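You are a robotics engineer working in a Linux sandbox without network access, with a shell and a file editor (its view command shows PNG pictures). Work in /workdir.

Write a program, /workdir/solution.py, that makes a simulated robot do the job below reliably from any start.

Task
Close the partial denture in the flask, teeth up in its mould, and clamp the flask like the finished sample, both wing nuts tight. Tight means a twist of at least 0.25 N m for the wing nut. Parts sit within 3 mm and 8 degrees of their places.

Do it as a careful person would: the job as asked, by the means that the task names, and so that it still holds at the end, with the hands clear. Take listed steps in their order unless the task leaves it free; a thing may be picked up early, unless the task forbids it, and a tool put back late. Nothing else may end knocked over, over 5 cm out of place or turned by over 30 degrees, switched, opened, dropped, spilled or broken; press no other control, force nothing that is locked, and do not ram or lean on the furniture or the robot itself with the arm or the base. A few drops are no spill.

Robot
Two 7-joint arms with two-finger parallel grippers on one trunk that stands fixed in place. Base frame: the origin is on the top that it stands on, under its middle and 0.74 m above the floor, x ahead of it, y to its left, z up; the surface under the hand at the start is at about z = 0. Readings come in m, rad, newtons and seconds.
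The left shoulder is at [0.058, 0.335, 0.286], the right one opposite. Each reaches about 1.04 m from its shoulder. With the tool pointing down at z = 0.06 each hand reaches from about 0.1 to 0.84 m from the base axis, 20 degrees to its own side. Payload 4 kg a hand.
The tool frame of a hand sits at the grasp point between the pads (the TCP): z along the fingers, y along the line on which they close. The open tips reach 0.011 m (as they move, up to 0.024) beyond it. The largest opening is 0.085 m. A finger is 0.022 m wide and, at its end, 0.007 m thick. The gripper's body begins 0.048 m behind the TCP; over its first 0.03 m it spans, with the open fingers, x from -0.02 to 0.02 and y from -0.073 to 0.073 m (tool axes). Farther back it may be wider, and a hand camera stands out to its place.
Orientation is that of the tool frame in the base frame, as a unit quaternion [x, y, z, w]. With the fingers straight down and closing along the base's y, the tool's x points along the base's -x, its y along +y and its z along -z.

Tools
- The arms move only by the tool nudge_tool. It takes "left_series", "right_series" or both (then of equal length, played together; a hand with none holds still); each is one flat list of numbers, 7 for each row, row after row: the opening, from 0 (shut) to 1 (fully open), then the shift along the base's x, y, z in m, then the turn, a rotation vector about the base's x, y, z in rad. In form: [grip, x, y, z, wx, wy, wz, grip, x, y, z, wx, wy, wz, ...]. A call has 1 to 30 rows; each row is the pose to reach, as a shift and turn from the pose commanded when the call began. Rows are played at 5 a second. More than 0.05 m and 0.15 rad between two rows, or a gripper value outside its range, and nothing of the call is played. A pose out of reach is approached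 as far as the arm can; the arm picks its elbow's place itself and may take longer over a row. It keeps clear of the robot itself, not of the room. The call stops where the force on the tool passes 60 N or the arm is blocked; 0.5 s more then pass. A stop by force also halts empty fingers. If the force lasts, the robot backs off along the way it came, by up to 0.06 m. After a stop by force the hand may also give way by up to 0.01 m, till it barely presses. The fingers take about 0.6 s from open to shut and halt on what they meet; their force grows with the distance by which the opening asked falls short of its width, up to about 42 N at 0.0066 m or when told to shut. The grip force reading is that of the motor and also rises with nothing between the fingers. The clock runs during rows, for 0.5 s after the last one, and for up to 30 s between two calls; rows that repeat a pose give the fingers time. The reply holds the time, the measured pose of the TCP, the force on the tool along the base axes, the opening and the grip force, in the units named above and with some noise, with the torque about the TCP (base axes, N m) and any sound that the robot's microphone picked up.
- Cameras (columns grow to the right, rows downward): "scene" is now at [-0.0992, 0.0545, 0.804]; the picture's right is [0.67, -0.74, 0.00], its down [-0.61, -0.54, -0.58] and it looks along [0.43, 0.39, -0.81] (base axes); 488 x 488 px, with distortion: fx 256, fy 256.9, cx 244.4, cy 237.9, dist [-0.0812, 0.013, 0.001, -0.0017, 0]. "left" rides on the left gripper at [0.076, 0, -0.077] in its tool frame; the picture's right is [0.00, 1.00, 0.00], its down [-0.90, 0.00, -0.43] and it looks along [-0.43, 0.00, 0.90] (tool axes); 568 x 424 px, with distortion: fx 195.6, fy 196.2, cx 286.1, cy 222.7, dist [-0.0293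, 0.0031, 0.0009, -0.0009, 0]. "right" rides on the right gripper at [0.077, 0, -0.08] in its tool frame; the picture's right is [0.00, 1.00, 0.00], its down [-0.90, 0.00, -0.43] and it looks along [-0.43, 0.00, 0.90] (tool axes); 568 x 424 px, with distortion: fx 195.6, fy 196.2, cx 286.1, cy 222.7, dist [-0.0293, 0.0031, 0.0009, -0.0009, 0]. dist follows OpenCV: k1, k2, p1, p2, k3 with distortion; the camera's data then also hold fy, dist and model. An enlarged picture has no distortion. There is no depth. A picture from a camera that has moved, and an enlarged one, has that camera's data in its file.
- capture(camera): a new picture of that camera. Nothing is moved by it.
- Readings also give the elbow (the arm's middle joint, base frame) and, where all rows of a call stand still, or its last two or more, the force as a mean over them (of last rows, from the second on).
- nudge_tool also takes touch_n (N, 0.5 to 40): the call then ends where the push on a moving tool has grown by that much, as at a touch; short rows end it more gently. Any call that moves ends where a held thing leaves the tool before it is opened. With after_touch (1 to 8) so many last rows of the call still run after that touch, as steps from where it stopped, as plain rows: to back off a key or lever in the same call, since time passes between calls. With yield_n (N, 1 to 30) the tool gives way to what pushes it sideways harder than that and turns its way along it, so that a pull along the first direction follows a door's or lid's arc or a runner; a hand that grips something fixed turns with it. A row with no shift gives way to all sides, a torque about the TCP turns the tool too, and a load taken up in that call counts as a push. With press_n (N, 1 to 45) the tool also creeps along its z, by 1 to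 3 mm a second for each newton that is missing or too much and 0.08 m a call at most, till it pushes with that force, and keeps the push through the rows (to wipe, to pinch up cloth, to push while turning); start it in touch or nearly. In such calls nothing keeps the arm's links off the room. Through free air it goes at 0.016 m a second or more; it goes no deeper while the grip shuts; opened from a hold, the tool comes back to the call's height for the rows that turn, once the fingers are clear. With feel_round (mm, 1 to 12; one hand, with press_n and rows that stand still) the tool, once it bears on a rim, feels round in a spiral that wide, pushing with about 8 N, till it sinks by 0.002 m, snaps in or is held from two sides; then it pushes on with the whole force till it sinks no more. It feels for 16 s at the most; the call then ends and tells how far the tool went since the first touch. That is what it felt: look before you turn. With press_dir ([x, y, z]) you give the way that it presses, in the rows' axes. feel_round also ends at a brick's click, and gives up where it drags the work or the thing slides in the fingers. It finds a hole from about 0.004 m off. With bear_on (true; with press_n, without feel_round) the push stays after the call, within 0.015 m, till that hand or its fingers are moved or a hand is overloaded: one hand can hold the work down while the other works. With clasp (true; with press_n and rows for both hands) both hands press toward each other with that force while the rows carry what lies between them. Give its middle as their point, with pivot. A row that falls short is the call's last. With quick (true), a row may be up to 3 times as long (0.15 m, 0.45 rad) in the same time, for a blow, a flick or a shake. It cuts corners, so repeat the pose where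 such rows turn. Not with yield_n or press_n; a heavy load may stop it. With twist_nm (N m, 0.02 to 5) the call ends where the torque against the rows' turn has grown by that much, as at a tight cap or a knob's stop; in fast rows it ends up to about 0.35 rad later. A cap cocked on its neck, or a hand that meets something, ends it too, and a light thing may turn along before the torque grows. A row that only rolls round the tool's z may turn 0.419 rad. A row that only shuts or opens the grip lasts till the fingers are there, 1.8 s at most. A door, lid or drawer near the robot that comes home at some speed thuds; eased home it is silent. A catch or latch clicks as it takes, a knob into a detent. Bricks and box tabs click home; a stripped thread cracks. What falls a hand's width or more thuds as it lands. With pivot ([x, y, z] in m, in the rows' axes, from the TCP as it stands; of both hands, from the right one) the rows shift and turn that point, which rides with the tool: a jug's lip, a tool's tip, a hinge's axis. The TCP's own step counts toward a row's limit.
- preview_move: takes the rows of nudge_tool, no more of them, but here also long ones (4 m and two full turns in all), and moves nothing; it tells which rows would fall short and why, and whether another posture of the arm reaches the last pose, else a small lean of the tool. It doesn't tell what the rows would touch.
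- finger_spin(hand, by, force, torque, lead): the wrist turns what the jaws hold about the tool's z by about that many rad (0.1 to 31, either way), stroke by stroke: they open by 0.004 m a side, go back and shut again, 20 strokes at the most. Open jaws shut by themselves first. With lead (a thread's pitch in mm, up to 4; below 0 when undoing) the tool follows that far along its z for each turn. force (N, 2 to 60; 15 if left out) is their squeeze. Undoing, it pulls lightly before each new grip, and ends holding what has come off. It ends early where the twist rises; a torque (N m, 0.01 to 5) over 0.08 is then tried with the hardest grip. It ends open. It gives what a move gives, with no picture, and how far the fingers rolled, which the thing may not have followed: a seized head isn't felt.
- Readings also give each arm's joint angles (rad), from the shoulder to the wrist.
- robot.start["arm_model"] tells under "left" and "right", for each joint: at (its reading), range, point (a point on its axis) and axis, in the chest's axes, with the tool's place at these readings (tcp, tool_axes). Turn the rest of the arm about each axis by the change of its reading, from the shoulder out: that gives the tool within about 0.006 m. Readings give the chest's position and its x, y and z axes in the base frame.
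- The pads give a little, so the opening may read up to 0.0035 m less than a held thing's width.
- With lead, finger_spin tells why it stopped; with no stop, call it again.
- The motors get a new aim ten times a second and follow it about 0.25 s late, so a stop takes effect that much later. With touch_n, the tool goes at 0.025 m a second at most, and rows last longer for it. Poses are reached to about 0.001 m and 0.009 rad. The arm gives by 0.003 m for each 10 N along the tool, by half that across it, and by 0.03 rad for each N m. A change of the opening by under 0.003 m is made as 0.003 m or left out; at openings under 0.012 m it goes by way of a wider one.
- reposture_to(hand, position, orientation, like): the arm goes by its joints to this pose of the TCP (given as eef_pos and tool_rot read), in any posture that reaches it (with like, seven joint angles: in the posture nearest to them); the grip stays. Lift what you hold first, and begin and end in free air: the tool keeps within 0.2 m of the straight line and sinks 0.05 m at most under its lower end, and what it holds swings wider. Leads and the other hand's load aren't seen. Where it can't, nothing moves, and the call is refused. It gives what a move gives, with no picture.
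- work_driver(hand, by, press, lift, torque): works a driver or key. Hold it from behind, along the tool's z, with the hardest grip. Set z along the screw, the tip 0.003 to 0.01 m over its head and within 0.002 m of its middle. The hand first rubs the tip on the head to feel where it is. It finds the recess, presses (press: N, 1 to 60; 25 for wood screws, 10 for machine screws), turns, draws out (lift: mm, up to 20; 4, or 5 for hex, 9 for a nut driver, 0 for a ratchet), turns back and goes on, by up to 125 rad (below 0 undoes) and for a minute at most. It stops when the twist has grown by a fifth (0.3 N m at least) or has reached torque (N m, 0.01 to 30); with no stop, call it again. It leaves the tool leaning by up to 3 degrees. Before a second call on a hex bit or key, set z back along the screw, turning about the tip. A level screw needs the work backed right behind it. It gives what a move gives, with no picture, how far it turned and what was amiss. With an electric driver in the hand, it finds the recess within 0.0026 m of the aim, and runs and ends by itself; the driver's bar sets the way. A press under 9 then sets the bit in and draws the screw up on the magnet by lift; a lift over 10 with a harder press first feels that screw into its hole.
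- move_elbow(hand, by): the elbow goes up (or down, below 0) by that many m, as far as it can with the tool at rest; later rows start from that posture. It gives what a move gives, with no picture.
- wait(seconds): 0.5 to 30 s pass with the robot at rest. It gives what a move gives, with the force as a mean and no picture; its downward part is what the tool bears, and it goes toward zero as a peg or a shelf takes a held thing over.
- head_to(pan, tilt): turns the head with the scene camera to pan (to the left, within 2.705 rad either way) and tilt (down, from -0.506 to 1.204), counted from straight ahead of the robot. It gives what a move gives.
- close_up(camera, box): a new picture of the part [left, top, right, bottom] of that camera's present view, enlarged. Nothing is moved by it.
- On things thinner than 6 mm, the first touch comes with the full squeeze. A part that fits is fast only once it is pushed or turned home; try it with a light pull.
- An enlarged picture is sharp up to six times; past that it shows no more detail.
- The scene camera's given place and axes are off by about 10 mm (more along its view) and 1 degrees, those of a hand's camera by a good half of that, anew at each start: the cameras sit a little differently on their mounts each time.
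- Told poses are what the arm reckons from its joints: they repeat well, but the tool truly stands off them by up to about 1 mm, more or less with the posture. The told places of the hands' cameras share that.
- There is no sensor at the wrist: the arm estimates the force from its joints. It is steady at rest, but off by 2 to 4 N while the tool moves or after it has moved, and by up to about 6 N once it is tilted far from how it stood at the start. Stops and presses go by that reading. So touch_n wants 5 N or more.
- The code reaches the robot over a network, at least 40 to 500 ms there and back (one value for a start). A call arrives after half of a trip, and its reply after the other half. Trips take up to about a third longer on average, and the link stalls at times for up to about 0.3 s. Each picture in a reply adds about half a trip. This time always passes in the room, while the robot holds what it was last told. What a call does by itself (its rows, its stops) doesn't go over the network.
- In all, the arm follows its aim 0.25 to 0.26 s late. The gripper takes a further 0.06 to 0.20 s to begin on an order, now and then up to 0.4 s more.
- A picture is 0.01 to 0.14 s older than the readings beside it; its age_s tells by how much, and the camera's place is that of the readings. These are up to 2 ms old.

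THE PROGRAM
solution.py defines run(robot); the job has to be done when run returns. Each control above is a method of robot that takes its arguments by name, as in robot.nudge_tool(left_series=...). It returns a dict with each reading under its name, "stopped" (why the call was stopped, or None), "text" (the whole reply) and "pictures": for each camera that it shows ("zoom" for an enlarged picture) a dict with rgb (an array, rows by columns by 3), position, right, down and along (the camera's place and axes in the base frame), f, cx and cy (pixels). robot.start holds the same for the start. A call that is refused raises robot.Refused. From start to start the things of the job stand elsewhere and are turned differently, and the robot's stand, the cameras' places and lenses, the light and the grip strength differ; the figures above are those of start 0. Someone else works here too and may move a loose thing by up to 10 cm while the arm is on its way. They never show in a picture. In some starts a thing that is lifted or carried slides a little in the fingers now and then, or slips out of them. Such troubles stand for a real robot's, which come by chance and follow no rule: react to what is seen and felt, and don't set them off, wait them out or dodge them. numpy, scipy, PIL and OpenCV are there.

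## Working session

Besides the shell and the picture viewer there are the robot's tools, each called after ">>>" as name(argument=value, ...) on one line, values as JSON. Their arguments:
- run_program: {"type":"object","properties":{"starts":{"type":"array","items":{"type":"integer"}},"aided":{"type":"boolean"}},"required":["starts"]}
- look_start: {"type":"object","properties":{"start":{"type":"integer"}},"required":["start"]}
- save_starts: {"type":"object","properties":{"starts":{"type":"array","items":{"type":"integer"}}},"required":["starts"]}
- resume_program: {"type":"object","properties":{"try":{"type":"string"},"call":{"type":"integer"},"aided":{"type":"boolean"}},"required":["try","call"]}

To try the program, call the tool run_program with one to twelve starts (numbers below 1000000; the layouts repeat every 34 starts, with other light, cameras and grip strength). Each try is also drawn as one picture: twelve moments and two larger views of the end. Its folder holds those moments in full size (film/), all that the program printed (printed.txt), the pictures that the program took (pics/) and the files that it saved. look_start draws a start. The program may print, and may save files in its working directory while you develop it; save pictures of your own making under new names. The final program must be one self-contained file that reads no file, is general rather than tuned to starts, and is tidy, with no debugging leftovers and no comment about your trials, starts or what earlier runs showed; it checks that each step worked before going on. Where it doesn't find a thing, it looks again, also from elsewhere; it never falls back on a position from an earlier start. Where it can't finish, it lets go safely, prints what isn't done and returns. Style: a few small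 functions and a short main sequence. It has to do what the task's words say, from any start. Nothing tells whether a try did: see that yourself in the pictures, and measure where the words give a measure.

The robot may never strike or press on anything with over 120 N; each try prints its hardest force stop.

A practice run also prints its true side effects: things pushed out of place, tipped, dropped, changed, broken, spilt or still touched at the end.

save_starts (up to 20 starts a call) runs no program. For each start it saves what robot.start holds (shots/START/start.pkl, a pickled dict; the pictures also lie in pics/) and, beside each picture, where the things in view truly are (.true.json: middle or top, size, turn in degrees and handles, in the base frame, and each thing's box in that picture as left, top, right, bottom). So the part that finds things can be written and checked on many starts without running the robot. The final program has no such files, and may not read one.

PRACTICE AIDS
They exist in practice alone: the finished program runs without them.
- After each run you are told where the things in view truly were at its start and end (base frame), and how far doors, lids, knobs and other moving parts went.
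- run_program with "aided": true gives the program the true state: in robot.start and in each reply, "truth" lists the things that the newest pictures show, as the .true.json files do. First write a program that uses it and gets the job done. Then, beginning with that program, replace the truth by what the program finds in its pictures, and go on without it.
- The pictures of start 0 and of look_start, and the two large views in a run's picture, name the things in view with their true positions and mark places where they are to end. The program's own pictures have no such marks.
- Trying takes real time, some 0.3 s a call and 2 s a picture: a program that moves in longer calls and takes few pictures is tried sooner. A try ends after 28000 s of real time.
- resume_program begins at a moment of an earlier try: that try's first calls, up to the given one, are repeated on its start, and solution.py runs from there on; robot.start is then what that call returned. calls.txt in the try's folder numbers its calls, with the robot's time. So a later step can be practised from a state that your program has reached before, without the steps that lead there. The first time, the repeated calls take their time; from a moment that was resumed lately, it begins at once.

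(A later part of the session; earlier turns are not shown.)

```bash
cd /workdir && cat src/e_plan.py
```

```text
# ---------------------------------------------------------------- planning

HOVER = 0.055       # the hand waits this high over a grip
SPARE = 0.012       # the jaws open this much wider than what they take
CLEARANCE = 0.02    # a load is carried this high over things, so that a slip does no harm
NO_LOAD = np.zeros((0, 3))


class Bench:
    """The arms, the parts and all else that is known about the table."""

    def __init__(self, robot):
        self.arms = [Arm(robot, "left"), Arm(robot, "right")]
        self.clamp, self.sample = Part(stack(0)), Part(SAMPLE)
        lower = Part(LOWER, self.clamp)
        ring = Part(RING, lower)
        self.bar = Part(BAR, self.clamp)
        self.flask = [lower, Part(DENTURE, lower), ring, Part(LID, ring), self.bar]
        self.nuts = [Part(NUT, self.bar, stud) for stud in STUDS]
        self.parts = [self.clamp, *self.flask, *self.nuts]
        self.table, self.others = np.zeros(CELLS, bool), np.full(CELLS, UNSEEN, np.float32)
        self.hazards = np.ones(CELLS, np.uint8)
        self.worker = None
        eye = robot.start["pictures"]["scene"]
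        self.middle = (np.array(eye["position"]) - np.array(eye["along"]) * eye["position"][2] / eye["along"][2])[:2]

    @property
    def things(self):
        return [part for part in self.parts + [self.sample] if part.pose is not None]

    @property
    def stack(self):
        return [self.clamp] + [part for part in self.parts if part.seated]

    def room(self, without=()):
        meshes = [part.mesh for part in self.things if part not in without]
        return Room(np.maximum(self.others, painted(np.concatenate(meshes)) if meshes else 0), self.hazards, self.table)

    def near(self, part, radius):
        return [other for other in self.things if other is not part and other.seen
                and norm(other.pose[:2, 3] - part.pose[:2, 3]) < radius]

    def cover(self, part):
        """The meshes of the other parts nearby, which may hide this one."""
        return [other.mesh for other in self.near(part, 0.2)]


def lean_cost(lean):
    """A negative lean brings the camera down toward the table, and costs more."""
    return abs(lean) + 2 * max(0, -lean - 0.36)


class Room:
    """The heights over which a hand has to stay, with narrow and with wide margins."""

    def __init__(self, heights, hazards, table):
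        self.narrow = np.maximum(heights, grown(heights * (heights > 0.04), 0.006))
        self.wide, self.generous = (np.maximum(grown(heights, margin), TALL * hazards) for margin in (0.012, 0.024))
        self.table = table

    def cost(self, arm, tool, width):
        """How awkward a pose of the tool is; infinite where the hand can't be."""
        radius, bearing, _, _, lean = arm.polar(tool)
        if not 0.245 < radius < 0.68 or abs(tool[2, 1]) > 0.5:
            return np.inf
        swivel, bend, twist = np.abs(arm.posture(tool)[4:])
        if bend > 2 or (abs(lean) > 0.15 and (bend < 0.3 or swivel > 1.9)):
            return np.inf
        points = apply(tool, hand_points(min(WIDEST, width + SPARE)))
        gap = post_gap(points)
        if gap < 0 or (points[:, 2] < self.narrow[cells(points)]).any():
            return np.inf
        close = (points[:, 2] < self.wide[cells(points)]).any()
        return (close + 20 * max(0, 0.04 - gap) + 0.1 * twist ** 2 + 3 * max(0, twist - 2.6) + lean_cost(lean)
                + 2 * abs(tool[2, 1]) + 0.3 * swivel ** 2 + 15 * max(0, 0.3 - radius, radius - 0.6)
                + max(0, -arm.side * bearing - 1.2))

    def handy(self, arm, pose, grip, allowance):
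        """Whether a part at this pose can be taken with this grip without much awkwardness."""
        return self.cost(arm, pose @ grip.pose, grip.width) < allowance + lean_cost(leaning(pose @ grip.pose))

    def over_table(self, poses):
        return all(self.table[cells(pose[:3, 3])] for pose in poses)


@dataclass
class Grip:
    pose: np.ndarray    # of the tool, in the part's frame
    width: float
    cost: float = 0.0
    release: np.ndarray = None      # how the part is to be let go, if not as it lay

    @property
    def opening(self):
        return min(WIDEST, self.width + SPARE)


def grip_for(lying, hold, flip=1, lean=0.0, cost=0.0):
    """The grip from above on a part that lies squarely on the table."""
    axis, point, width = hold
    x, y, z = apply(lying, np.array(point) / 1000)
    across = flip * lying[:2, axis]
    lowest = 0.002 + max(0.005 * np.cos(lean) + 0.006 * abs(np.sin(lean)), 0.011 * abs(np.sin(lean)))
    pads = down((x, y, max(z, lowest)), np.arctan2(-across[0], across[1]), lean)
    pads = shifted(pads, pads[:3, 2] * (0.004, 0.004, 0))       # leaning fingers reach a little farther past it
    return Grip(inv(lying) @ pads @ frame((0, 0, 0.005 - fingertip(width / 1000))), width / 1000, cost)


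def all_grips(kind, lying):
    """The grips with which nothing but the fingers comes near the part."""
    holds = [hold for hold in kind.holds if abs(lying[2, hold[0]]) < 0.5]
    grips = [grip_for(lying, hold, flip, lean, 0.4 * min(i, 3)) for i, hold in enumerate(holds) for flip in (1, -1)
             for lean in np.radians((0, -20, -40, 15, 30, 45, 60))]
    return [grip for grip in grips for points in [hand_points(grip.opening)]
            if kind.shape.tree.query(apply(grip.pose, points[points[:, 2] < -0.025]))[0].min() > 0.006]


def seating_grips(kind):
    return [grip_for(frame(), kind.holds[0], flip) for flip in (1, -1)]


def tipping_grips(kind, lying):
    """The grips with which a part that is not upright can be turned until it tips onto its foot; the best first.

    A part that lies on its head may have to be tipped onto its side first.
    """
    if kind is BAR and abs(lying[2, 1]) > 0.5:      # on its long edge, it topples once it is let go a little aslant
        aslant = resting(kind.shape, (1.07 * lying[2, 1], 0, 0))
        grips = [Grip(grip.pose, grip.width, grip.cost, aslant) for grip in all_grips(kind, lying)]
        return [grip for grip in grips if apply(aslant @ grip.pose, hand_points(grip.opening))[:, 2].min() > 0.001]
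    grips, tilts = [], np.radians((65, 110) if lying[2, 2] < -0.5 else (20,))
    for grip, tilt in product((grip for grip in all_grips(kind, lying) if abs(grip.pose[2, 1]) < 0.5), tilts):
        release = min((resting(kind.shape, sign * tilt * grip.pose[:3, 1]) for sign in (1, -1)),
                      key=lambda pose: (pose @ grip.pose)[2, 2])
        taking, leaving, hand = lying @ grip.pose, release @ grip.pose, hand_points(grip.opening)
        lift = max(0, 0.0015 - apply(leaving, hand)[:, 2].min())
        if lift < 0.003 and abs(leaning(leaving)) < 1.35 and apply(taking, hand)[:, 2].min() > 0.001:
            cost = 0.65 * lean_cost(leaning(leaving)) ** 2 + 15 * max(0, 0.07 - leaving[2, 3]) + 3 * (tilt > 1.6)
            grips.append(Grip(grip.pose, grip.width, cost + 100 * lift, raised(release, lift)))
    return sorted(grips, key=lambda grip: grip.cost + lean_cost(leaning(lying @ grip.pose)))


def detours(a, b):
    """Ways between two places in an arm's polar coordinates, the plainest first."""
    upright = [np.array([0.42, p[1], p[2], np.clip(p[3], -2, 2), 0]) for p in (a, b)]
    ahead = (upright[0] + upright[1]) / 2 * (1, 0, 1, 1, 1)
    return ([a, b], [a, np.r_[b[0], a[1], b[2:]], b], [a, np.r_[a[0], b[1], a[2:]], b],
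            [a, *upright, b], [a, ahead, b], [a, upright[0], ahead, upright[1], b],
            [a, np.r_[0.58, a[1:]], np.r_[0.58, b[1:]], b])


def sweep(arm, knots):
    """Polar coordinates along the knots, close enough together for the rows of a call."""
    line = [knots[0]]
    for a, b in zip(knots, knots[1:]):
        poses = [arm.pose_at(*p) for p in np.linspace(a, b, 9)]
        steps = np.array([change(p, q) for p, q in zip(poses, poses[1:])])
        count = int(8 * max(norm(steps[:, :3], axis=1).max() / 0.04, norm(steps[:, 3:], axis=1).max() / 0.13)) + 1
        line += list(np.linspace(a, b, count + 1)[1:])
    return np.array(line)


def path_over(room, arm, knots, start, goal, width, load, land, low):
    """Poses along the knots, high over all that is on the way, or as low as the things below allow."""
    body, line = np.vstack([hand_points(round(width, 3)), load]), sweep(arm, knots)
    points = np.array([apply(arm.pose_at(*p), body) for p in line])
    needed = line[:, 2] + (room.generous[cells(points)] + CLEARANCE - points[..., 2]).max(1)
    lowest = 0 if len(load) else line[:, 2].min()
    line[:, 2] = np.maximum(lowest, maximum_filter1d(needed, 3)) if low else np.maximum(line[:, 2], needed.max())
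    poses = [arm.pose_at(*p) for p in line]
    if post_gap(np.array([apply(pose, body) for pose in poses[1:]])) < 0:
        return None
    corners = [start, poses[0], *poses, poses[-1], *([goal] if land else [])]
    return [pose for a, b in zip(corners, corners[1:]) for pose in between(a, b, 0.045, 0.14)]


def route(room, arm, goal, width, load=NO_LOAD, before=(), land=True):
    """Poses that lead over all that is in between to the goal, or to above it, in a good posture; or None.

    They start where the arm is or, to plan ahead, at the end of the poses given as before.
    """
    start, joints = (before[-1], arm.posture(before[-1])) if before else (arm.pose, arm.joints)
    a, b = arm.polar(start), arm.polar(goal)
    a[3] = arm.wound(start, joints)
    twists = [twist for twist in (b[3], b[3] - np.copysign(2 * np.pi, b[3])) if abs(twist) < 3.7]
    ways = [way for ways in zip(*[detours(a, np.r_[b[:3], t, b[4]]) for t in twists]) for way in ways]
    if len(load):
        ways.sort(key=lambda way: not room.over_table(arm.pose_at(*p) for p in sweep(arm, way)))
    for low, knots in product((True,) if len(load) else (False, True), ways):
        path = path_over(room, arm, knots, start, goal, width, load, land, low)
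        if path:
            postures = arm.foresee(joints, path)
            bends, elbows = postures[:, 5], postures[:, 7]
            if (bends.min() > min(0.06, joints[5] - 0.03) and elbows.min() > min(0.36, elbows[0] - 0.02)
                    and arm.reaches(*([before] if before else []), path)):
                return path
    return None


def travel(bench, arm, goal):
    """Takes a hand, with what it holds, over everything to the goal."""
    room = bench.room(without=[arm.load])
    hand = (arm.grip.width, load_points(arm.load, arm.grip)) if arm.load else (arm.opening,)
    path = route(room, arm, goal, *hand)
    if not path:
        radius, bearing, height, twist, _ = arm.polar(down(goal[:3, 3], heading(goal)))
        nearby = arm.pose_at(np.clip(radius, 0.32, 0.58), bearing, height, twist, 0)
        approach = route(room, arm, nearby, *hand, land=False)
        if approach:
            arm.follow(approach)
        arm.call("move_elbow", hand=arm.name, by=0.3)
        path = route(room, arm, goal, *hand)
    if not path:
        raise NoWay(f"the {arm.name} arm found no way to where it was needed")
    try:
        arm.follow(path)
    except Trouble as trouble:
        if isinstance(trouble, Blocked) and norm(arm.pose[:2, 3] - goal[:2, 3]) > 0.03:
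            cv2.circle(bench.hazards, [int(i) for i in cells(arm.pose[:3, 3])[::-1]], round(0.06 / CELL), 1, -1)
        if arm.load:
            arm.retrace(path)
        raise
    arm.raise_elbow()


def make_way(bench, arm):
    """Sends the other arm to wait at its side, unless it is there."""
    other = next(other for other in bench.arms if other is not arm)
    if norm(change(other.pose, other.station(54))[:3]) > 0.02:
        try:
            travel(bench, other, other.station(54))
        except NoWay:
            other.play(between(other.pose, raised(other.pose, max(0, TALL - other.pose[2, 3])), 0.03, 1))
            other.reposture(other.station(54))


@dataclass
class Move:
    """An arm takes a part with a grip and lets it go at the goal."""
    arm: Arm
    grip: Grip
    goal: np.ndarray
    result: np.ndarray = None       # where it should then lie on the table; None if the goal is its seat


def load_points(part, grip):
    return apply(inv(grip.pose), part.kind.shape.points[::12])


def failure_cost(part, tool):
    failures = sum(norm(change(tool, other) * np.repeat((35, 7), 3)) < 1 for other in part.failed)
    return 0.7 * failures if failures < 2 else np.inf


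def way_to(room, arm, tool, opening, afresh):
    """The route to a grip. Afresh, the arm may first go over it by its joints, to get a better posture."""
    path = route(room, arm, tool, opening)
    if afresh and not path:
        with suppress(Trouble):
            arm.reposture(raised(tool, 0.25 - tool[2, 3]))
            path = route(room, arm, tool, opening)
    return path


def first_possible(bench, part, afresh, arms, grips, moves):
    """The first move that an arm can really make; moves(arm, grip) gives the choices."""
    room = bench.room(without=[part])
    takes, rooms = list(product(arms, grips)), [(room, 0)]
    if norm(change(part.pose, bench.clamp.pose)[:2]) < 0.07:    # at need, the hand feels its way past the studs
        rooms.append((bench.room(without=[part, bench.clamp]), 5))
    costs = [min(room.cost(arm, tool, grip.width) + more for room, more in rooms) + grip.cost + failure_cost(part, tool)
             for arm, grip in takes for tool in [part.pose @ grip.pose]]
    for i in [i for i in np.argsort(costs) if costs[i] < np.inf][:14]:
        arm, grip = takes[i]
        options = list(islice(moves(arm, grip), 10))
        if not options:
            continue
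        make_way(bench, arm)
        there = way_to(room, arm, part.pose @ grip.pose, grip.opening, afresh)
        for move in options if there else ():
            onward = route(room, arm, move.goal @ grip.pose, grip.width, load_points(part, grip), before=there)
            if onward and (afresh or room.over_table(onward)):
                return move
    return None


def seating_moves(bench, part):
    around = bench.room(without=[part, *bench.stack])

    def moves(arm, grip):
        costs = [(around.cost(arm, seat @ grip.pose, grip.width), seat) for seat in part.seats]
        return (Move(arm, grip, seat) for cost, seat in sorted(costs, key=lambda c: c[0]) if cost < np.inf)
    return moves


def can_work(room, arm, clamp, spare=0.0):
    """Whether an arm can fill the clamp and turn both nuts where it stands, with so much room to spare."""
    radii, bearings = np.array([arm.polar(down(apply(clamp, (x, 0, 0)), 0))[:2] for x in STUDS]).T
    if not stands(clamp) or np.min([radii - 0.26, 0.63 - radii, radii * (1.3 + arm.side * bearings)]) < spare:
        return False
    tools = [arm.pose_at(r, b, 0.1, twist, 0) for r, b in zip(radii, bearings) for twist in np.linspace(-2.1, 2.1, 7)]
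    tools += [clamp @ down((0, 0, 0.037), yaw) for yaw in (0, np.pi)]
    points = np.array([apply(tool, hand_points(0.06)) for tool in tools])
    heights = room.wide if spare else room.narrow
    return post_gap(points) > 0.02 + spare and (points[..., 2] > heights[cells(points)]).all()


def spots(bench, room, part, lying):
    """Free places where the part, lying so, is handy for the working arm; the nearest first."""
    arm, outline = bench.worker, apply(lying, part.kind.shape.points[::6])
    onward = seating_grips(part.kind) if upright(lying) else tipping_grips(part.kind, lying)[:2]
    places = [arm.column + radius * np.array([np.cos(bearing), np.sin(bearing)])
              for radius in np.arange(0.3, 0.57, 0.035) for bearing in arm.side * np.arange(-1.2, 2.2, 0.035 / radius)]
    places.sort(key=lambda p: norm(p - part.pose[:2, 3]) + 0.3 * norm(p - bench.clamp.pose[:2, 3]))
    for place in (p for p in places if bench.table[cells(p)] and not room.generous[cells(p)]):
        for level in (flat(*place, yaw) for yaw in np.radians(range(0, 360, 20))):
            under = cells(apply(level, outline))
            if bench.table[under].all() and not room.generous[under].any():
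                if can_work(room, arm, level, 0.015) if part is bench.clamp else any(
                        room.handy(arm, level @ lying, grip, 0.35) for grip in onward):
                    yield level


def table_moves(bench, room, part, result):
    """The moves to free spots at which the part ends up lying as told."""
    free = list(islice(spots(bench, room, part, result), 1500))

    def moves(arm, grip):
        goal = result if grip.release is None else grip.release
        start, tried = arm.polar(part.pose @ grip.pose), list(part.former)
        costs = [room.cost(arm, tool, grip.width) + norm((arm.polar(tool) - start) * (2, 0.8, 0, 0.1, 0))
                 for tool in (level @ goal @ grip.pose for level in free)]
        for level in (free[i] for i in np.argsort(costs) if costs[i] < np.inf):
            if all(norm(change(level @ result, other) * (10, 10, 0, 1, 1, 1)) > 1 for other in tried):
                tried.append(level @ result)
                yield Move(arm, grip, level @ goal, level @ result)
    return moves


def next_move(bench, part, afresh=False):
    """The move that does most for a part: to its seat, else setting it up, else to a handier spot."""
    room, kind, lying = bench.room(without=[part]), part.kind, attitude(part.kind.shape, part.pose)
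    move = None
    if not upright(lying):
        urgent = afresh or (part.former and not upright(part.former[-1]))
        grips = [grip for grip in tipping_grips(kind, lying)
                 if urgent or any(room.handy(arm, part.pose, grip, 1.3) for arm in bench.arms)]
        move = first_possible(bench, part, afresh, bench.arms, grips, table_moves(bench, room, part, frame()))
    elif part is not bench.clamp and (stands(part.pose) or part.near_seat):
        move = first_possible(bench, part, afresh, [bench.worker], seating_grips(kind), seating_moves(bench, part))
    if not move:
        part.former.append(part.pose)
        move = first_possible(bench, part, afresh, bench.arms, all_grips(kind, lying),
                              table_moves(bench, room, part, lying))
    return move


def plan(bench, part):
    """The next move for a part; if there is none, it starts afresh with both arms at their sides."""
    move = next_move(bench, part)
    if not move:
        part.former, part.failed = [], []
        for arm in bench.arms:
            make_way(bench, arm)
        move = next_move(bench, part, afresh=True)
    if not move:
        part.seen = False
        raise Trouble(f"no way was found to move the {part.kind.name}")
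    return move


def choose_worker(bench):
    """The arm that can work at the clamp where it stands, or else that has the most parts in easy reach."""
    room = bench.room(without=[bench.clamp])

    def merit(arm):
        radii = np.array([norm(part.pose[:2, 3] - arm.column) for part in bench.parts])
        return 10 * can_work(room, arm, bench.clamp.pose) + ((radii > 0.25) & (radii < 0.65)).sum() - radii.mean()
    bench.worker = max(bench.arms, key=merit)
```

```bash
cd /workdir && cat src/d_scene.py
```

```text
# ---------------------------------------------------------------- the parts

@dataclass(eq=False)
class Rest:
    """A way in which a part usually lies on the table."""
    warmth: float = None        # log of red over blue about its middle, less that of the table
    pose: np.ndarray = field(default_factory=frame)


@dataclass(eq=False)
class Kind:
    """Each hold is the axis along which the fingers close, the point between their pads and the width there (mm).

    The first hold is the one with which the part is put in its place.
    """
    name: str
    shape: Shape
    holds: list
    rests: list
    seat: float = 0.0           # the height of its foot over that of the part that it goes onto
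    hover: float = 0.0          # how high over its seat it is lined up
    telltale: Shape = None      # the edges that tell one end from the other


@cache
def stack(count):
    holds = [(Y, (x, 0, 9), 80) for x in (-21, 21)] + [(X, (x, 0, 63), 8) for x in (-58, 58)]
    return Kind("clamp", Shape(stack_faces(count), 1.3), holds, [Rest(None if count else 0.1)])


def by_walls(z):
    return [(Y, (0, 0, z), 56), (X, (0, 0, z), 78), *[(Y, (x, 0, z + 4), 56) for x in (-21, 21)],
            *[(X, (0, y, z + 4), 78) for y in (-11, 11)]]


X, Y, Z = range(3)
STUDS = (-0.058, 0.058)
TIGHT = 0.5     # N m; twice what is asked, as the readings are noisy
DENTURE_SHAPE = Shape(denture_faces(), 0.5)
SAMPLE = Kind("finished sample", Shape(stack_faces(7), 1.3), [], [Rest(0.66)])
LOWER = Kind("lower flask half", Shape(lower_faces(), 0.9), by_walls(12), [Rest(0.58)], 0.012, 0.008,
             Shape(mould_faces(), 0.5))
DENTURE = Kind("denture", DENTURE_SHAPE, [(Y, (6, 0, 13), 10), (X, (0, 0, 10), 36), (Z, (4, 0, 7.5), 15)],
               [Rest(0.48)], 0.0183, 0.009, DENTURE_SHAPE)
RING = Kind("flask ring", Shape(ring_faces(), 0.9), by_walls(11), [Rest(0.15)], 0.022, 0.014)
LID = Kind("flask lid", Shape(lid_faces(), 0.7), by_walls(12), [Rest(1.28)], 0.018, 0.01)
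BAR = Kind("pressure bar", Shape(bar_faces(), 0.8),
           [(Y, (x, 0, 7), 22) for x in (0, -40, 40)] + [(Z, (x, y, 5), 10) for x in (0, -30, 30) for y in (-6, 6)],
           [Rest(0.33)], 0.067, 0.034)
NUT = Kind("wing nut", Shape(nut_faces(), 0.5),
           [(Y, (0, 0, 10), 17), (X, (0, 0, 14.5), 40), (Z, (0, 0, 9), 18)],
           [Rest(0.25), Rest(0.17, frame((0, 0.0105, 0.0085), (np.pi / 2, 0, 0)))], 0.0175, 0.015)
ON_TABLE = (0.01, 0.01, 0.0002, 0.002, 0.002, 0.2)      # leeways for a fit
AS_TAKEN = (0.003, 0.0005, 0.00002, 0.005, 0.005, 0.02)


def resting(shape, turn):
    """The pose of a shape that is so turned and touches the table."""
    pose = frame(turn=turn)
    return raised(pose, max(0, -apply(pose, shape.points)[:, 2].min()))


def attitude(shape, pose):
    """The shape laid squarely on the table, with the same side up as it has at this pose."""
    axis = np.abs(pose[2, :3]).argmax()
    up = np.eye(3)[axis] * np.sign(pose[2, axis])
    return resting(shape, np.cross(up, (0, 0, np.pi / 2)) + (np.pi * (up[2] < 0), 0, 0))


def on_rim(kind, pose):
    return kind is NUT and abs(pose[2, 1]) > 0.9


def rolled(kind, pose):
    """How far a nut that lies on its rim has rolled from having its wings level."""
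    return np.arctan(pose[2, 0] / pose[2, 1]) if on_rim(kind, pose) else 0.0


def squared(kind, pose):
    """The nearest pose at which the part lies squarely on the table."""
    lying = attitude(kind.shape, pose) @ flat(0, 0, rolled(kind, pose))
    return levelled(pose @ inv(lying)) @ lying


@dataclass(eq=False)
class Part:
    kind: Kind
    base: "Part" = None         # the part that it goes onto
    offset: float = 0.0         # where along that part
    pose: np.ndarray = None
    seen: bool = False          # whether it is believed to be at that pose
    lead: float = 0.0           # how much better that pose has fitted than the one half a turn round
    former: list = field(default_factory=list)      # poses from which it had to be moved to another spot
    failed: list = field(default_factory=list)      # poses of the tool at which it could not be taken
    seated: bool = False
    slack: float = 12 * np.pi   # of a nut on its stud: the angle still to turn until it meets the bar
    twists: list = field(default_factory=list)      # felt while it was tightened

    @property
    def points(self):
        return apply(self.pose, self.kind.shape.points)

    @property
    def mesh(self):
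        return apply(self.pose, self.kind.shape.triangles)

    @property
    def seat(self):
        return self.base.pose @ frame((self.offset, 0, self.kind.seat))

    @property
    def near_seat(self):
        return bool(self.base) and upright(self.pose) and norm(change(self.seat, self.pose)[:2]) < 0.007

    @property
    def tight(self):
        return sum(self.twists[-2:]) > 2 * TIGHT or sum(self.twists[-5:]) > 5 * 0.75 * TIGHT

    @property
    def seats(self):
        turns = {NUT: (np.pi / 2, -np.pi / 2), DENTURE: (0,)}.get(self.kind, (0, np.pi))
        return [self.seat @ flat(0, 0, turn) for turn in turns]


# ---------------------------------------------------------------- the map of the table

CELL, CORNER, CELLS = 0.003, np.array([-0.6, -1.2]), (540, 800)
LEVELS = (0.005, 0.012, 0.02, 0.03, 0.045, 0.06, 0.08, 0.1, 0.12, 0.15, 0.17)
UNSEEN = 0.18       # the height taken for what no view looks past
TALL = 0.3          # and for whatever may stand beyond the table
POSTS = (((0, 0), 1.0), ((0.06, 0.33), 0.35), ((0.06, -0.33), 0.35))      # the robot's own: place and height
POST_RADIUS = 0.046


def cells(points):
    index = np.clip(np.round((points[..., :2] - CORNER) / CELL).astype(int), 0, np.array(CELLS) - 1)
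    return index[..., 0], index[..., 1]


def grown(grid, by):
    size = 2 * round(by / CELL) + 1
    return cv2.dilate(grid, cv2.getStructuringElement(cv2.MORPH_ELLIPSE, (size, size)))


def painted(mesh, grid=None, corner=CORNER):
    """A grid that holds the height of these triangles over each cell."""
    grid = np.zeros(CELLS, np.float32) if grid is None else grid
    for triangle in mesh[np.argsort(mesh[:, :, 2].max(1))]:
        corners = np.round((triangle[:, 1::-1] - corner[::-1]) / CELL * 16).astype(np.int32)
        cv2.fillConvexPoly(grid, corners, float(triangle[:, 2].max()), shift=4)
    return grid


def tints(view):
    """Each pixel's blue over red, its green over both and its brightness, as logs; and whether it is smooth there."""
    red, green, blue = np.log(view.image + 4).transpose(2, 0, 1)
    return (np.dstack([blue - red, green - (red + blue) / 2, blue]),
            cv2.morphologyEx(blue, cv2.MORPH_GRADIENT, np.ones((3, 3))) < 0.1)


def table_blue(views):
    """The table is the bluest of the large plain things: how blue it is in one camera's views."""
    plain = [tint[smooth & (np.abs(tint[..., 1]) < 0.1) & (tint[..., 2] > 4), 0][::20]
             for tint, smooth in map(tints, views)]
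    return np.percentile(np.concatenate(plain), 80)


def bare_table(view, blue):
    """Which pixels show the bare table, and how warm its colour is."""
    tint, smooth = tints(view)
    bluish = (np.abs(tint[..., 0] - blue) < 0.18) & (np.abs(tint[..., 1]) < 0.1) & (tint[..., 2] > 4)
    if bluish.mean() < 0.02:
        return np.zeros(smooth.shape, np.uint8), -blue
    usual = np.median(tint[bluish], axis=0)
    off = cv2.GaussianBlur(tint, (0, 0), 1) - usual
    bare = smooth & (np.abs(off[..., 0]) < 0.14) & (np.abs(off[..., 1]) < 0.04) & (off[..., 2] > -0.6)
    _, patches = cv2.connectedComponents(cv2.morphologyEx(bare.astype(np.uint8), cv2.MORPH_OPEN, np.ones((7, 7))))
    bright = np.bincount(patches.ravel(), off[..., 2].ravel() + 0.3) > 0
    return (bright[patches] & (patches > 0)).astype(np.uint8), -usual[0]


def carve(views):
    """For each cell, the lowest height through which some view shows the bare table."""
    heights = np.full(CELLS, UNSEEN, np.float32)
    i, j = np.ogrid[:CELLS[0], :CELLS[1]]
    blues = {arm: table_blue([view for view in views if view.arm is arm]) for arm in {view.arm for view in views}}
    for view in views:
        view.bare, view.warmth = bare_table(view, blues[view.arm])
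        lens = np.array([[view.f, 0, view.centre[0]], [0, view.f, view.centre[1]], [0, 0, 1]]) @ inv(view.camera)[:3]
        for z in LEVELS:
            m = lens @ np.array([[0, CELL, CORNER[0]], [CELL, 0, CORNER[1]], [0, 0, z], [0, 0, 1]])
            free = cv2.warpPerspective(view.bare, m, CELLS[::-1], flags=cv2.INTER_NEAREST | cv2.WARP_INVERSE_MAP)
            heights[(free > 0) & (m[2, 0] * j + m[2, 1] * i + m[2, 2] > 0) & (heights > z)] = z
    return np.where(heights > LEVELS[0], heights, 0)


def post_gap(points):
    """How near these points come to the robot's mast and to the columns of its arms."""
    return min(np.where(points[..., 2] < top, norm(points[..., :2] - place, axis=-1), 1).min() - POST_RADIUS
               for place, top in POSTS)


def obstacles(heights, parts):
    """From the carved map: the table's top, and safe heights for all that is on it except these parts."""
    table = np.zeros(CELLS, np.uint8)
    cv2.fillConvexPoly(table, cv2.convexHull(cv2.findNonZero((heights == 0).astype(np.uint8))), 1)
    known = grown((painted(np.concatenate([part.mesh for part in parts])) > 0).astype(np.uint8), 0.015) > 0
    posts = np.zeros(CELLS, np.uint8)
    posts[cells(np.array([place for place, _ in POSTS]))] = 1
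    posts = grown(posts, 0.06) > 0
    result = np.minimum(0.7 * (CELL * cv2.distanceTransform(1 - table, cv2.DIST_L2, 5) - 0.05), UNSEEN).clip(0)
    count, labels = cv2.connectedComponents(((heights > 0) & (grown(1 - table, 0.021) == 0)).astype(np.uint8))
    for blob in (labels == label for label in range(1, count)):
        if blob.sum() > 12 and known[blob].mean() < 0.6:
            unknown = heights * (blob & ~known & ~posts)
            if not posts[blob].any():   # it may be wider at the top than at the foot
                unknown = grown((unknown > 0) * unknown.max(), 0.15 * unknown.max())
            result = np.maximum(result, unknown)
    return grown(1 - table, 0.03) == 0, result


# ---------------------------------------------------------------- finding the parts

@cache
def stencils(kind, rest):
    """For each heading, a filter that answers to the part's outline with bare table round it."""
    result = []
    for yaw in np.radians(np.arange(0, 180 if upright(rest.pose) else 360, 10)):
        mesh = apply(flat(0, 0, yaw) @ rest.pose, kind.shape.triangles)
        half = round(np.abs(mesh[..., :2]).max() / CELL) + 6
        height = painted(mesh, np.zeros((2 * half + 1,) * 2, np.float32), np.full(2, -half * CELL))
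        core, whole = height > 0.15 * height.max(), binary_fill_holes(height).astype(np.uint8)
        rim = grown(whole, 0.012) - grown(whole, 0.006)
        result.append((yaw, (core / core.sum() - rim / rim.sum()).astype(np.float32)))
    return result


def likely_places(occupied, wanted, kind, rest):
    """Where the map shows something with the outline of such a part, and how clearly."""
    yaws, filters = zip(*stencils(kind, rest))
    answers = np.array([cv2.filter2D(occupied, -1, f) for f in filters])
    best = answers.max(0) * wanted
    for _ in range(8):
        i, j = np.unravel_index(best.argmax(), CELLS)
        if best[i, j] > 0.4:
            yield flat(*(CORNER + CELL * np.array([i, j])), yaws[answers[:, i, j].argmax()]), best[i, j]
        cv2.circle(best, (int(j), int(i)), 8, 0, -1)


def clearness(view, place, radius):
    """How good a view is of this place: near, steep, and with bare table to be seen round it."""
    if not view.shows(view.pixels(place), 15):
        return 0
    pixels = view.pixels(np.c_[circle(radius) + place[:2], np.zeros(20)])
    bare = view.bare[tuple(pixels[view.shows(pixels)].round().astype(int).T[::-1])].sum() / 20
    return bare ** 2 * view.camera[2, 3] / norm(view.camera[:3, 3] - place) ** 2


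def warmth(view, kind, pose):
    a, b = 0.55 * kind.shape.points.max(0)[:2]
    height = 0.012 if kind.name == "clamp" else 0.7 * kind.shape.points[:, 2].max()
    middle = np.array([(x * a, y * b, height) for x, y in product(np.linspace(-1, 1, 7), repeat=2)])
    red, _, blue = np.log(sample(view.image, view.pixels(apply(pose, middle))[None])[0] + 4).T
    return np.mean(red - blue) - view.warmth


def examine(views, kind, rest, place):
    """Fits a part to the clearest views of a place; the score is for its edges and its colour."""
    radius = norm(kind.shape.points[:, :2], axis=1).max()
    clear = np.array([clearness(view, place[:3, 3], radius + 0.008) for view in views])
    views = [views[i] for i in np.argsort(-clear)[:2] if clear[i] >= 0.3 * clear.max()]
    flips = (0, np.pi) if kind.telltale or not upright(rest.pose) else (0,)
    starts = [place @ flat(0, 0, step * 0.0035 / radius + flip) @ rest.pose for step in range(-4, 5) for flip in flips]
    fits = [search(view, kind.shape, starts, 0.007, (0.01, 0.01, 0.0001, 0.0005, 0.0005, 0.2), keep=2)
            for view in views]
    off = 0 if rest.warmth is None else min(abs(warmth(v, kind, f.pose) - rest.warmth) for v, f in zip(views, fits))
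    return Fit(max(fits, key=lambda f: f.score).pose, np.mean([f.score for f in fits]) - 0.6 * max(0, off - 0.15))


def area(kind, pose):
    """The cells on and closely round a part."""
    grid = np.zeros(CELLS, np.uint8)
    i, j = cells(apply(pose, kind.shape.points))
    cv2.fillConvexPoly(grid, cv2.convexHull(np.c_[j, i].astype(np.int32)), 1)
    return grown(grid, 0.003) > 0


def identify(views, heights, missing, known):
    """Gives each missing part the place that fits it best among those that no other part has."""
    occupied, free = (heights > 0).astype(np.float32), np.ones(CELLS, bool)
    for part in known:
        free &= ~area(part.kind, part.pose)
    found = [(outline + f.score, kind, rest, f.pose)
             for kind in {part.kind for part in missing} for rest in kind.rests
             for place, outline in likely_places(occupied, free, kind, rest)
             for f in [examine(views, kind, rest, place)] if f.score > 0.4 and outline + f.score > 1.27]
    for _, kind, rest, pose in sorted(found, key=lambda entry: -entry[0]):
        part = next((part for part in missing if part.kind is kind and not part.seen), None)
        if part and free[area(kind, pose)].mean() > 0.7:
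            part.pose, part.seen, part.lead = levelled(pose @ inv(rest.pose)) @ rest.pose, True, 0.0
            free &= ~area(kind, pose)


# ---------------------------------------------------------------- finding a part that may lie anyhow

WAYS = 12       # the directions of edges that are told apart


def new_edges(view, known):
    """For each direction, how far (m) each pixel is from an edge that the known things do not explain."""
    doubled, strength = slopes(view.image)
    angle = np.arctan2(doubled[..., 1], doubled[..., 0]) / 2
    gradient = [(10 * np.sqrt(strength) * f(angle)).astype(np.int16) for f in (np.cos, np.sin)]
    edges = cv2.Canny(*gradient, 30, 55, L2gradient=True)
    meshes = [thing.mesh for thing in known]
    for i, thing in enumerate(known):
        shape, cover = thing.kind.shape, meshes[:i] + meshes[i + 1:]
        pose = fit(view, shape, thing.pose, (0.001, 0.001, 0.0002, 0.002, 0.002, 0.02), cover).pose
        for pixel in view.pixels(apply(pose, shape.points[visible_edges(view, shape, pose, cover, 5000)])):
            cv2.circle(edges, pixel.round().astype(int).tolist(), 2, 0, -1)
    blanks = [(edges == 0) | (np.cos(2 * (angle - way)) < 0.85) for way in np.arange(WAYS) * np.pi / WAYS]
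    gaps = np.array([cv2.distanceTransform(blank.astype(np.uint8), cv2.DIST_L2, 3) for blank in blanks])
    return gaps * view.camera[2, 3] / view.f


def nearness(view, shape, index, poses, reach):
    """For each of some poses that are much alike, how near the given edge points come to new edges."""
    points, pose = shape.points[index], poses[len(poses) // 2]
    _, normals = edge_normals(view, apply(pose, points), shape.tangents[index] @ pose[:3, :3].T)
    ways = np.round(np.arctan2(normals[:, 1], normals[:, 0]) * WAYS / np.pi).astype(int) % WAYS
    placed = points @ poses[:, :3, :3].transpose(0, 2, 1) + poses[:, None, :3, 3]
    pixels = np.clip(view.pixels(placed) + 0.5, 0, view.size - 1)
    return 1 / (1 + (view.gaps[ways, pixels[..., 1].astype(int), pixels[..., 0].astype(int)] / reach) ** 2)


def best_pose(views, shape, poses, reach, indices):
    scores = np.hstack([nearness(view, shape, index, poses, reach) for view, index in zip(views, indices)]).mean(1)
    return Fit(poses[scores.argmax()], scores.max())


def some_edges(views, shape, pose, most):
    return [index[::len(index) // most + 1] for index in (facing_edges(view, shape, pose) for view in views)]


def landings(views, shape, places, support, dice):
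    """For many attitudes, most of them near to square, the best place at which to lie on what is there."""
    middle, points = shape.points.mean(0), shape.points[::len(shape.points) // 150]
    sides = np.array([(0, 0, 0), (2, 0, 0), (1, 0, 0), (-1, 0, 0), (0, 1, 0), (0, -1, 0)]) * np.pi / 2
    for side in dice.choice(sides, 1500, p=(0.3, 0.2, 0.17, 0.17, 0.08, 0.08)):
        tilt = dice.normal(size=3) * dice.choice((0, 0.12, 0.4), 3) * (1, 1, 0)
        turn = flat(0, 0, dice.uniform(0, 2 * np.pi)) @ frame(turn=tilt) @ frame(turn=side) @ frame(-middle)
        poses, body = np.tile(turn, (len(places), 1, 1)), apply(turn, points)
        poses[:, :3, 3] += np.c_[places, (support[cells(places[:, None] + body[:, :2])] - body[:, 2]).max(1)]
        yield best_pose(views, shape, poses, 0.003, some_edges(views, shape, poses[len(poses) // 2], 40))


def climb(views, shape, pose, reach, indices, dice):
    """The best of many poses near this one."""
    middle = shape.points.mean(0)
    radius = norm(shape.points - middle, axis=1).mean()
    for spread in reach * np.array([1.5, 1, 0.6, 0.4]):
        steps = np.tile(np.eye(4), (120, 1, 1))
        noise = dice.normal(size=(119, 6)) * (dice.random((119, 6)) < 0.6) * spread
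        steps[1:, :3, 3], steps[1:, :3, :3] = noise[:, :3], Rot.from_rotvec(noise[:, 3:] / radius).as_matrix()
        found = best_pose(views, shape, pose @ frame(middle) @ steps @ frame(-middle), reach, indices)
        pose = found.pose
    return found


def distinct(shape, fits, count):
    """The best fits, no two of them alike."""
    kept, corners = [], shape.points[::len(shape.points) // 8]
    for found in sorted(fits, key=lambda f: -f.score):
        apart = (np.abs(apply(found.pose, corners) - apply(f.pose, corners)).max() > 0.004 for f in kept)
        if len(kept) < count and all(apart):
            kept.append(found)
    return kept


def find_anyhow(views, shape, places, known):
    """The pose, at one of the places and on top of the known things, that explains most of the new edges."""
    dice, cover, middle = np.random.default_rng(0), [thing.mesh for thing in known], shape.points.mean(0)
    for view in views:
        view.gaps = new_edges(view, known)

    def settle(pose):
        for reach in (0.002, 0.0012, 0.0007):
            indices = [visible_edges(view, shape, pose, cover, 200) for view in views]
            pose = climb(views, shape, pose, reach, indices, dice).pose
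        near = np.hstack([nearness(view, shape, visible_edges(view, shape, pose, cover, 5000), pose[None], 0.0007)[0]
                          for view in views])
        new = (near - 0.25).sum() / sum(len(facing_edges(view, shape, frame(pose[:3, 3]))) for view in views)
        scores = [fit(view, shape, pose, np.repeat((0.002, 0.03), 3), cover).score for view in views]
        return Fit(pose, new + np.mean(scores))

    support = cv2.erode(painted(np.concatenate(cover)), np.ones((3, 3))) if cover else np.zeros(CELLS)
    fits = list(landings(views, shape, places, support, dice))
    for count, reach in ((200, 0.003), (60, 0.002)):
        fits = [climb(views, shape, f.pose, reach, some_edges(views, shape, f.pose, 80), dice)
                for f in distinct(shape, fits, count)]
    best = max((settle(f.pose) for f in distinct(shape, fits, 12)), key=lambda f: f.score)
    twins = [best.pose @ frame(middle, np.pi * axis) @ frame(-middle) for axis in np.eye(3)]
    return max([best, *map(settle, twins)], key=lambda f: f.score)
```

```bash
cd /workdir && cat src/c_arm.py
```

```text
# ---------------------------------------------------------------- the arms

UPPER_ARM, FOREARM, HAND = 0.421, 0.314, 0.309      # the hand reaches from the wrist's centre to the TCP
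WIDEST = 0.085


def between(a, b, step, swing):
    """Poses on the straight way from a to b, b included."""
    by = change(a, b)
    count = int(max(norm(by[:3]) / step, norm(by[3:]) / swing)) + 1
    return [changed(a, by * i / count) for i in range(1, count + 1)]


class Arm:
    def __init__(self, robot, name):
        self.robot, self.name = robot, name
        self.note(robot.start)
        self.lens = robot.start["pictures"][name]
        self.size = np.array(self.lens["rgb"].shape[1::-1])
        axes = Rot.from_matrix(np.column_stack([self.lens[axis] for axis in ("right", "down", "along")]))
        self.mount = inv(self.pose) @ frame(self.lens["position"], axes.as_rotvec())
        self.mount_error, self.calibrated = np.zeros(6), False
        self.model = {key: np.array(value) for key, value in robot.start["arm_model"][name].items()}
        self.chest = frame(robot.start["chest position"])
        self.column = self.model["point"][0, :2]
        self.side = np.sign(self.column[1])
        self.opening = WIDEST
        self.load = self.grip = self.first_grip = None

    def call(self, control, **arguments):
        try:
            reply = getattr(self.robot, control)(**arguments)
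        except self.robot.Refused as refusal:
            raise Trouble(f"{control} was refused ({refusal})") from refusal
        if f"{self.name}_width" in reply:
            self.note(reply)
        return reply

    def note(self, readings):
        self.readings = readings
        self.pose = frame(self.read("eef_pos"), Rot.from_quat(self.read("tool_rot")).as_rotvec())

    def read(self, what):
        return self.readings[f"{self.name}_{what}"]

    @property
    def width(self):
        return self.read("width")

    @property
    def joints(self):
        return np.array(self.read("joint angles"))

    @property
    def twist(self):
        return self.wound(self.pose, self.joints)

    def wound(self, pose, joints):
        """The tool's twist, not wrapped but counted as the last joint counts."""
        near = -self.side * joints[6]
        return near + wrap(self.polar(pose)[3] - near)

    def series(self, steps):
        return {f"{self.name}_series": [float(v) for step in steps for v in (self.opening / WIDEST, *step)]}

    def nudge(self, steps, **options):
        """Plays one call's rows and tells whether it was stopped; raises Trouble if the load is lost."""
        stopped = self.call("nudge_tool", **self.series(steps), **options)["stopped"]
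        if self.load and self.width < self.grip.width - 0.005:
            part, self.load = self.load, None
            part.pose, part.seen = self.pose @ inv(self.grip.pose), False
            raise Trouble(f"the {part.kind.name} slipped out of the fingers")
        return stopped

    def play(self, poses, **options):
        start = self.pose
        for i in range(0, len(poses), 20):
            if self.nudge([change(start, pose) for pose in poses[i:i + 20]], **options):
                return True
            start = poses[i:i + 20][-1]
        return False

    def follow(self, poses, **options):
        """Goes through the poses, and raises Trouble unless it arrives."""
        stopped = self.play(poses + poses[-1:], **options)
        gap = change(self.pose, poses[-1])
        if stopped or norm(gap[:3]) > 0.005 or norm(gap[3:]) > 0.04:
            raise (Blocked if stopped else Trouble)(f"the {self.name} hand was held up on its way")

    def retrace(self, poses):
        """Goes back to the first of the poses, from wherever it got stuck among them."""
        back = poses[np.argmin([norm(change(self.pose, pose) * np.repeat((3, 1), 3)) for pose in poses])::-1]
        self.play(between(self.pose, back[0], 0.02, 0.1) + back)

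    def move(self, goal, step=0.03, **options):
        self.follow(between(self.pose, goal, step, 0.12), **options)

    def settle(self, goal):
        for _ in range(2):
            gap = change(self.pose, goal)
            if norm(gap[:3]) > 0.0004 or norm(gap[3:]) > 0.008:
                self.move(goal)

    def sink(self, depth, touch=6, step=0.003):
        """Goes straight down, until it touches something at the latest."""
        return self.play(between(self.pose, raised(self.pose, -depth), step, 1), touch_n=touch)

    def roll(self, angle, rise=0.0, rest=0, **options):
        """Turns the tool, which points down, about its own axis."""
        count = int(abs(angle) / 0.41) + 1
        shares = np.minimum(np.arange(1, count + rest + 1) / count, 1)
        return self.nudge(shares[:, None] * (0, 0, rise, 0, 0, angle), **options)

    def jaws(self, opening):
        self.opening = min(opening, WIDEST)
        self.nudge(np.zeros((2, 6)))

    def picture(self, box):
        return View(self, self.call("close_up", camera=self.name, box=[float(v) for v in box])["pictures"]["zoom"])

    def look(self, points, margin=12):
        """An enlarged picture of the place where these points are."""
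        seen, lens, size = apply(inv(self.pose @ changed(self.mount, self.mount_error)), points), self.lens, self.size
        pixels = np.clip((lens["cx"], lens["cy"]) + lens["f"] * seen[:, :2] / np.maximum(seen[:, 2:], 0.01), 0, size)
        half = size * min(0.5, max(1 / 12, *((np.ptp(pixels, axis=0) / 2 + margin) / size)))
        middle = np.clip((pixels.min(0) + pixels.max(0)) / 2, half, size - half)
        return self.picture(np.r_[middle - half, middle + half])

    def calibrate(self):
        views = []
        for opening in (0.05, 0.02):
            self.jaws(opening)
            views.append(self.look(apply(self.pose, pad_edges(opening)[0]), margin=30))
        self.jaws(WIDEST)
        self.calibrated = find_mount(self, views) > 0.5

    def polar(self, pose):
        """The wrist's radius and bearing about the column, the TCP's height, the tool's twist and lean."""
        x, y = apply(pose, (0, 0, -HAND))[:2] - self.column
        bearing = np.arctan2(y, x)
        return np.array([np.hypot(x, y), bearing, pose[2, 3], wrap(heading(pose) - bearing - np.pi), leaning(pose)])

    def pose_at(self, radius, bearing, height, twist, lean):
        turn = down((0, 0, 0), bearing + np.pi + twist, lean)
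        x, y = self.column + radius * np.array([np.cos(bearing), np.sin(bearing)]) + HAND * turn[:2, 2]
        return shifted(turn, (x, y, height))

    def station(self, degrees, radius=0.35, twist=90):
        """A pose high over the table, for looking round or for waiting."""
        return self.pose_at(radius, self.side * np.radians(degrees), 0.33, self.side * np.radians(twist), 0)

    def posture(self, pose):
        """The joint angles for this pose with the elbow at its highest."""
        x, y, z = apply(inv(self.chest) @ pose, (0, 0, -HAND)) - (*self.column, 0)
        reach, bearing = norm((x, y, z)), np.arctan2(y, x)
        upper, fore = (np.arccos(z / reach) + sign * np.arccos(min(1, (reach ** 2 + a ** 2 - b ** 2) / (2 * reach * a)))
                       for sign, a, b in ((-1, UPPER_ARM, FOREARM), (1, FOREARM, UPPER_ARM)))
        m = frame(turn=(0, -fore, 0)) @ flat(0, 0, -bearing) @ pose @ HALF_TURN
        return np.array([-self.side * bearing, upper, 0, fore - upper, self.side * np.arctan2(m[1, 2], m[0, 2]),
                         np.arccos(np.clip(m[2, 2], -1, 1)), self.side * np.arctan2(m[2, 1], -m[2, 0])])

    def foresee(self, joints, path):
        """Joint angles and elbow heights along a path, for the least motion of the joints."""
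        model, result = self.model, []
        tool = frame(model["tcp"], Rot.from_matrix(model["tool_axes"].T).as_rotvec())
        for pose in path:
            for _ in range(2):
                turns = Rot.from_rotvec(model["axis"] * (joints - model["at"])[:, None]).as_matrix()
                link, points, axes = self.chest.copy(), np.zeros((7, 3)), np.zeros((7, 3))
                for i, (turn, point) in enumerate(zip(turns, model["point"])):
                    points[i], axes[i] = apply(link, point), link[:3, :3] @ model["axis"][i]
                    link[:3] = np.c_[link[:3, :3] @ turn, apply(link, point - turn @ point)]
                jacobian = np.c_[np.cross(axes, (link @ tool)[:3, 3] - points), axes]
                damped = jacobian.T @ jacobian + 1e-4 * np.eye(6)
                joints = joints + jacobian @ np.linalg.solve(damped, change(link @ tool, pose))
            result.append(np.r_[joints, points[3, 2]])
        return np.array(result)

    def raise_elbow(self):
        """Brings the elbow back up if it has swung out to a side."""
        _, bearing, _, _, lean = self.polar(self.pose)
        aside = (self.read("elbow")[:2] - self.column) @ (-np.sin(bearing), np.cos(bearing))
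        if abs(lean) < 0.15 and abs(aside) > 0.14:
            self.call("move_elbow", hand=self.name, by=0.3)

    def reposture(self, goal):
        self.call("reposture_to", hand=self.name, position=goal[:3, 3].tolist(),
                  orientation=Rot.from_matrix(goal[:3, :3]).as_quat().tolist(), like=self.posture(goal).tolist())

    def reaches(self, *paths):
        """Whether the arm can follow these paths one after the other."""
        steps = [np.zeros(6)]
        for pose in (path[i] for path in paths for i in np.unique(np.linspace(0, len(path) - 1, 15).astype(int))):
            step = change(self.pose, pose)
            axis = unit(step[3:])
            step[3:] += 2 * np.pi * axis * round((steps[-1][3:] - step[3:]) @ axis / (2 * np.pi))
            steps.append(step)
        try:
            return "every row is in reach" in self.robot.preview_move(**self.series(steps[1:]))["text"]
        except self.robot.Refused:
            return False
```

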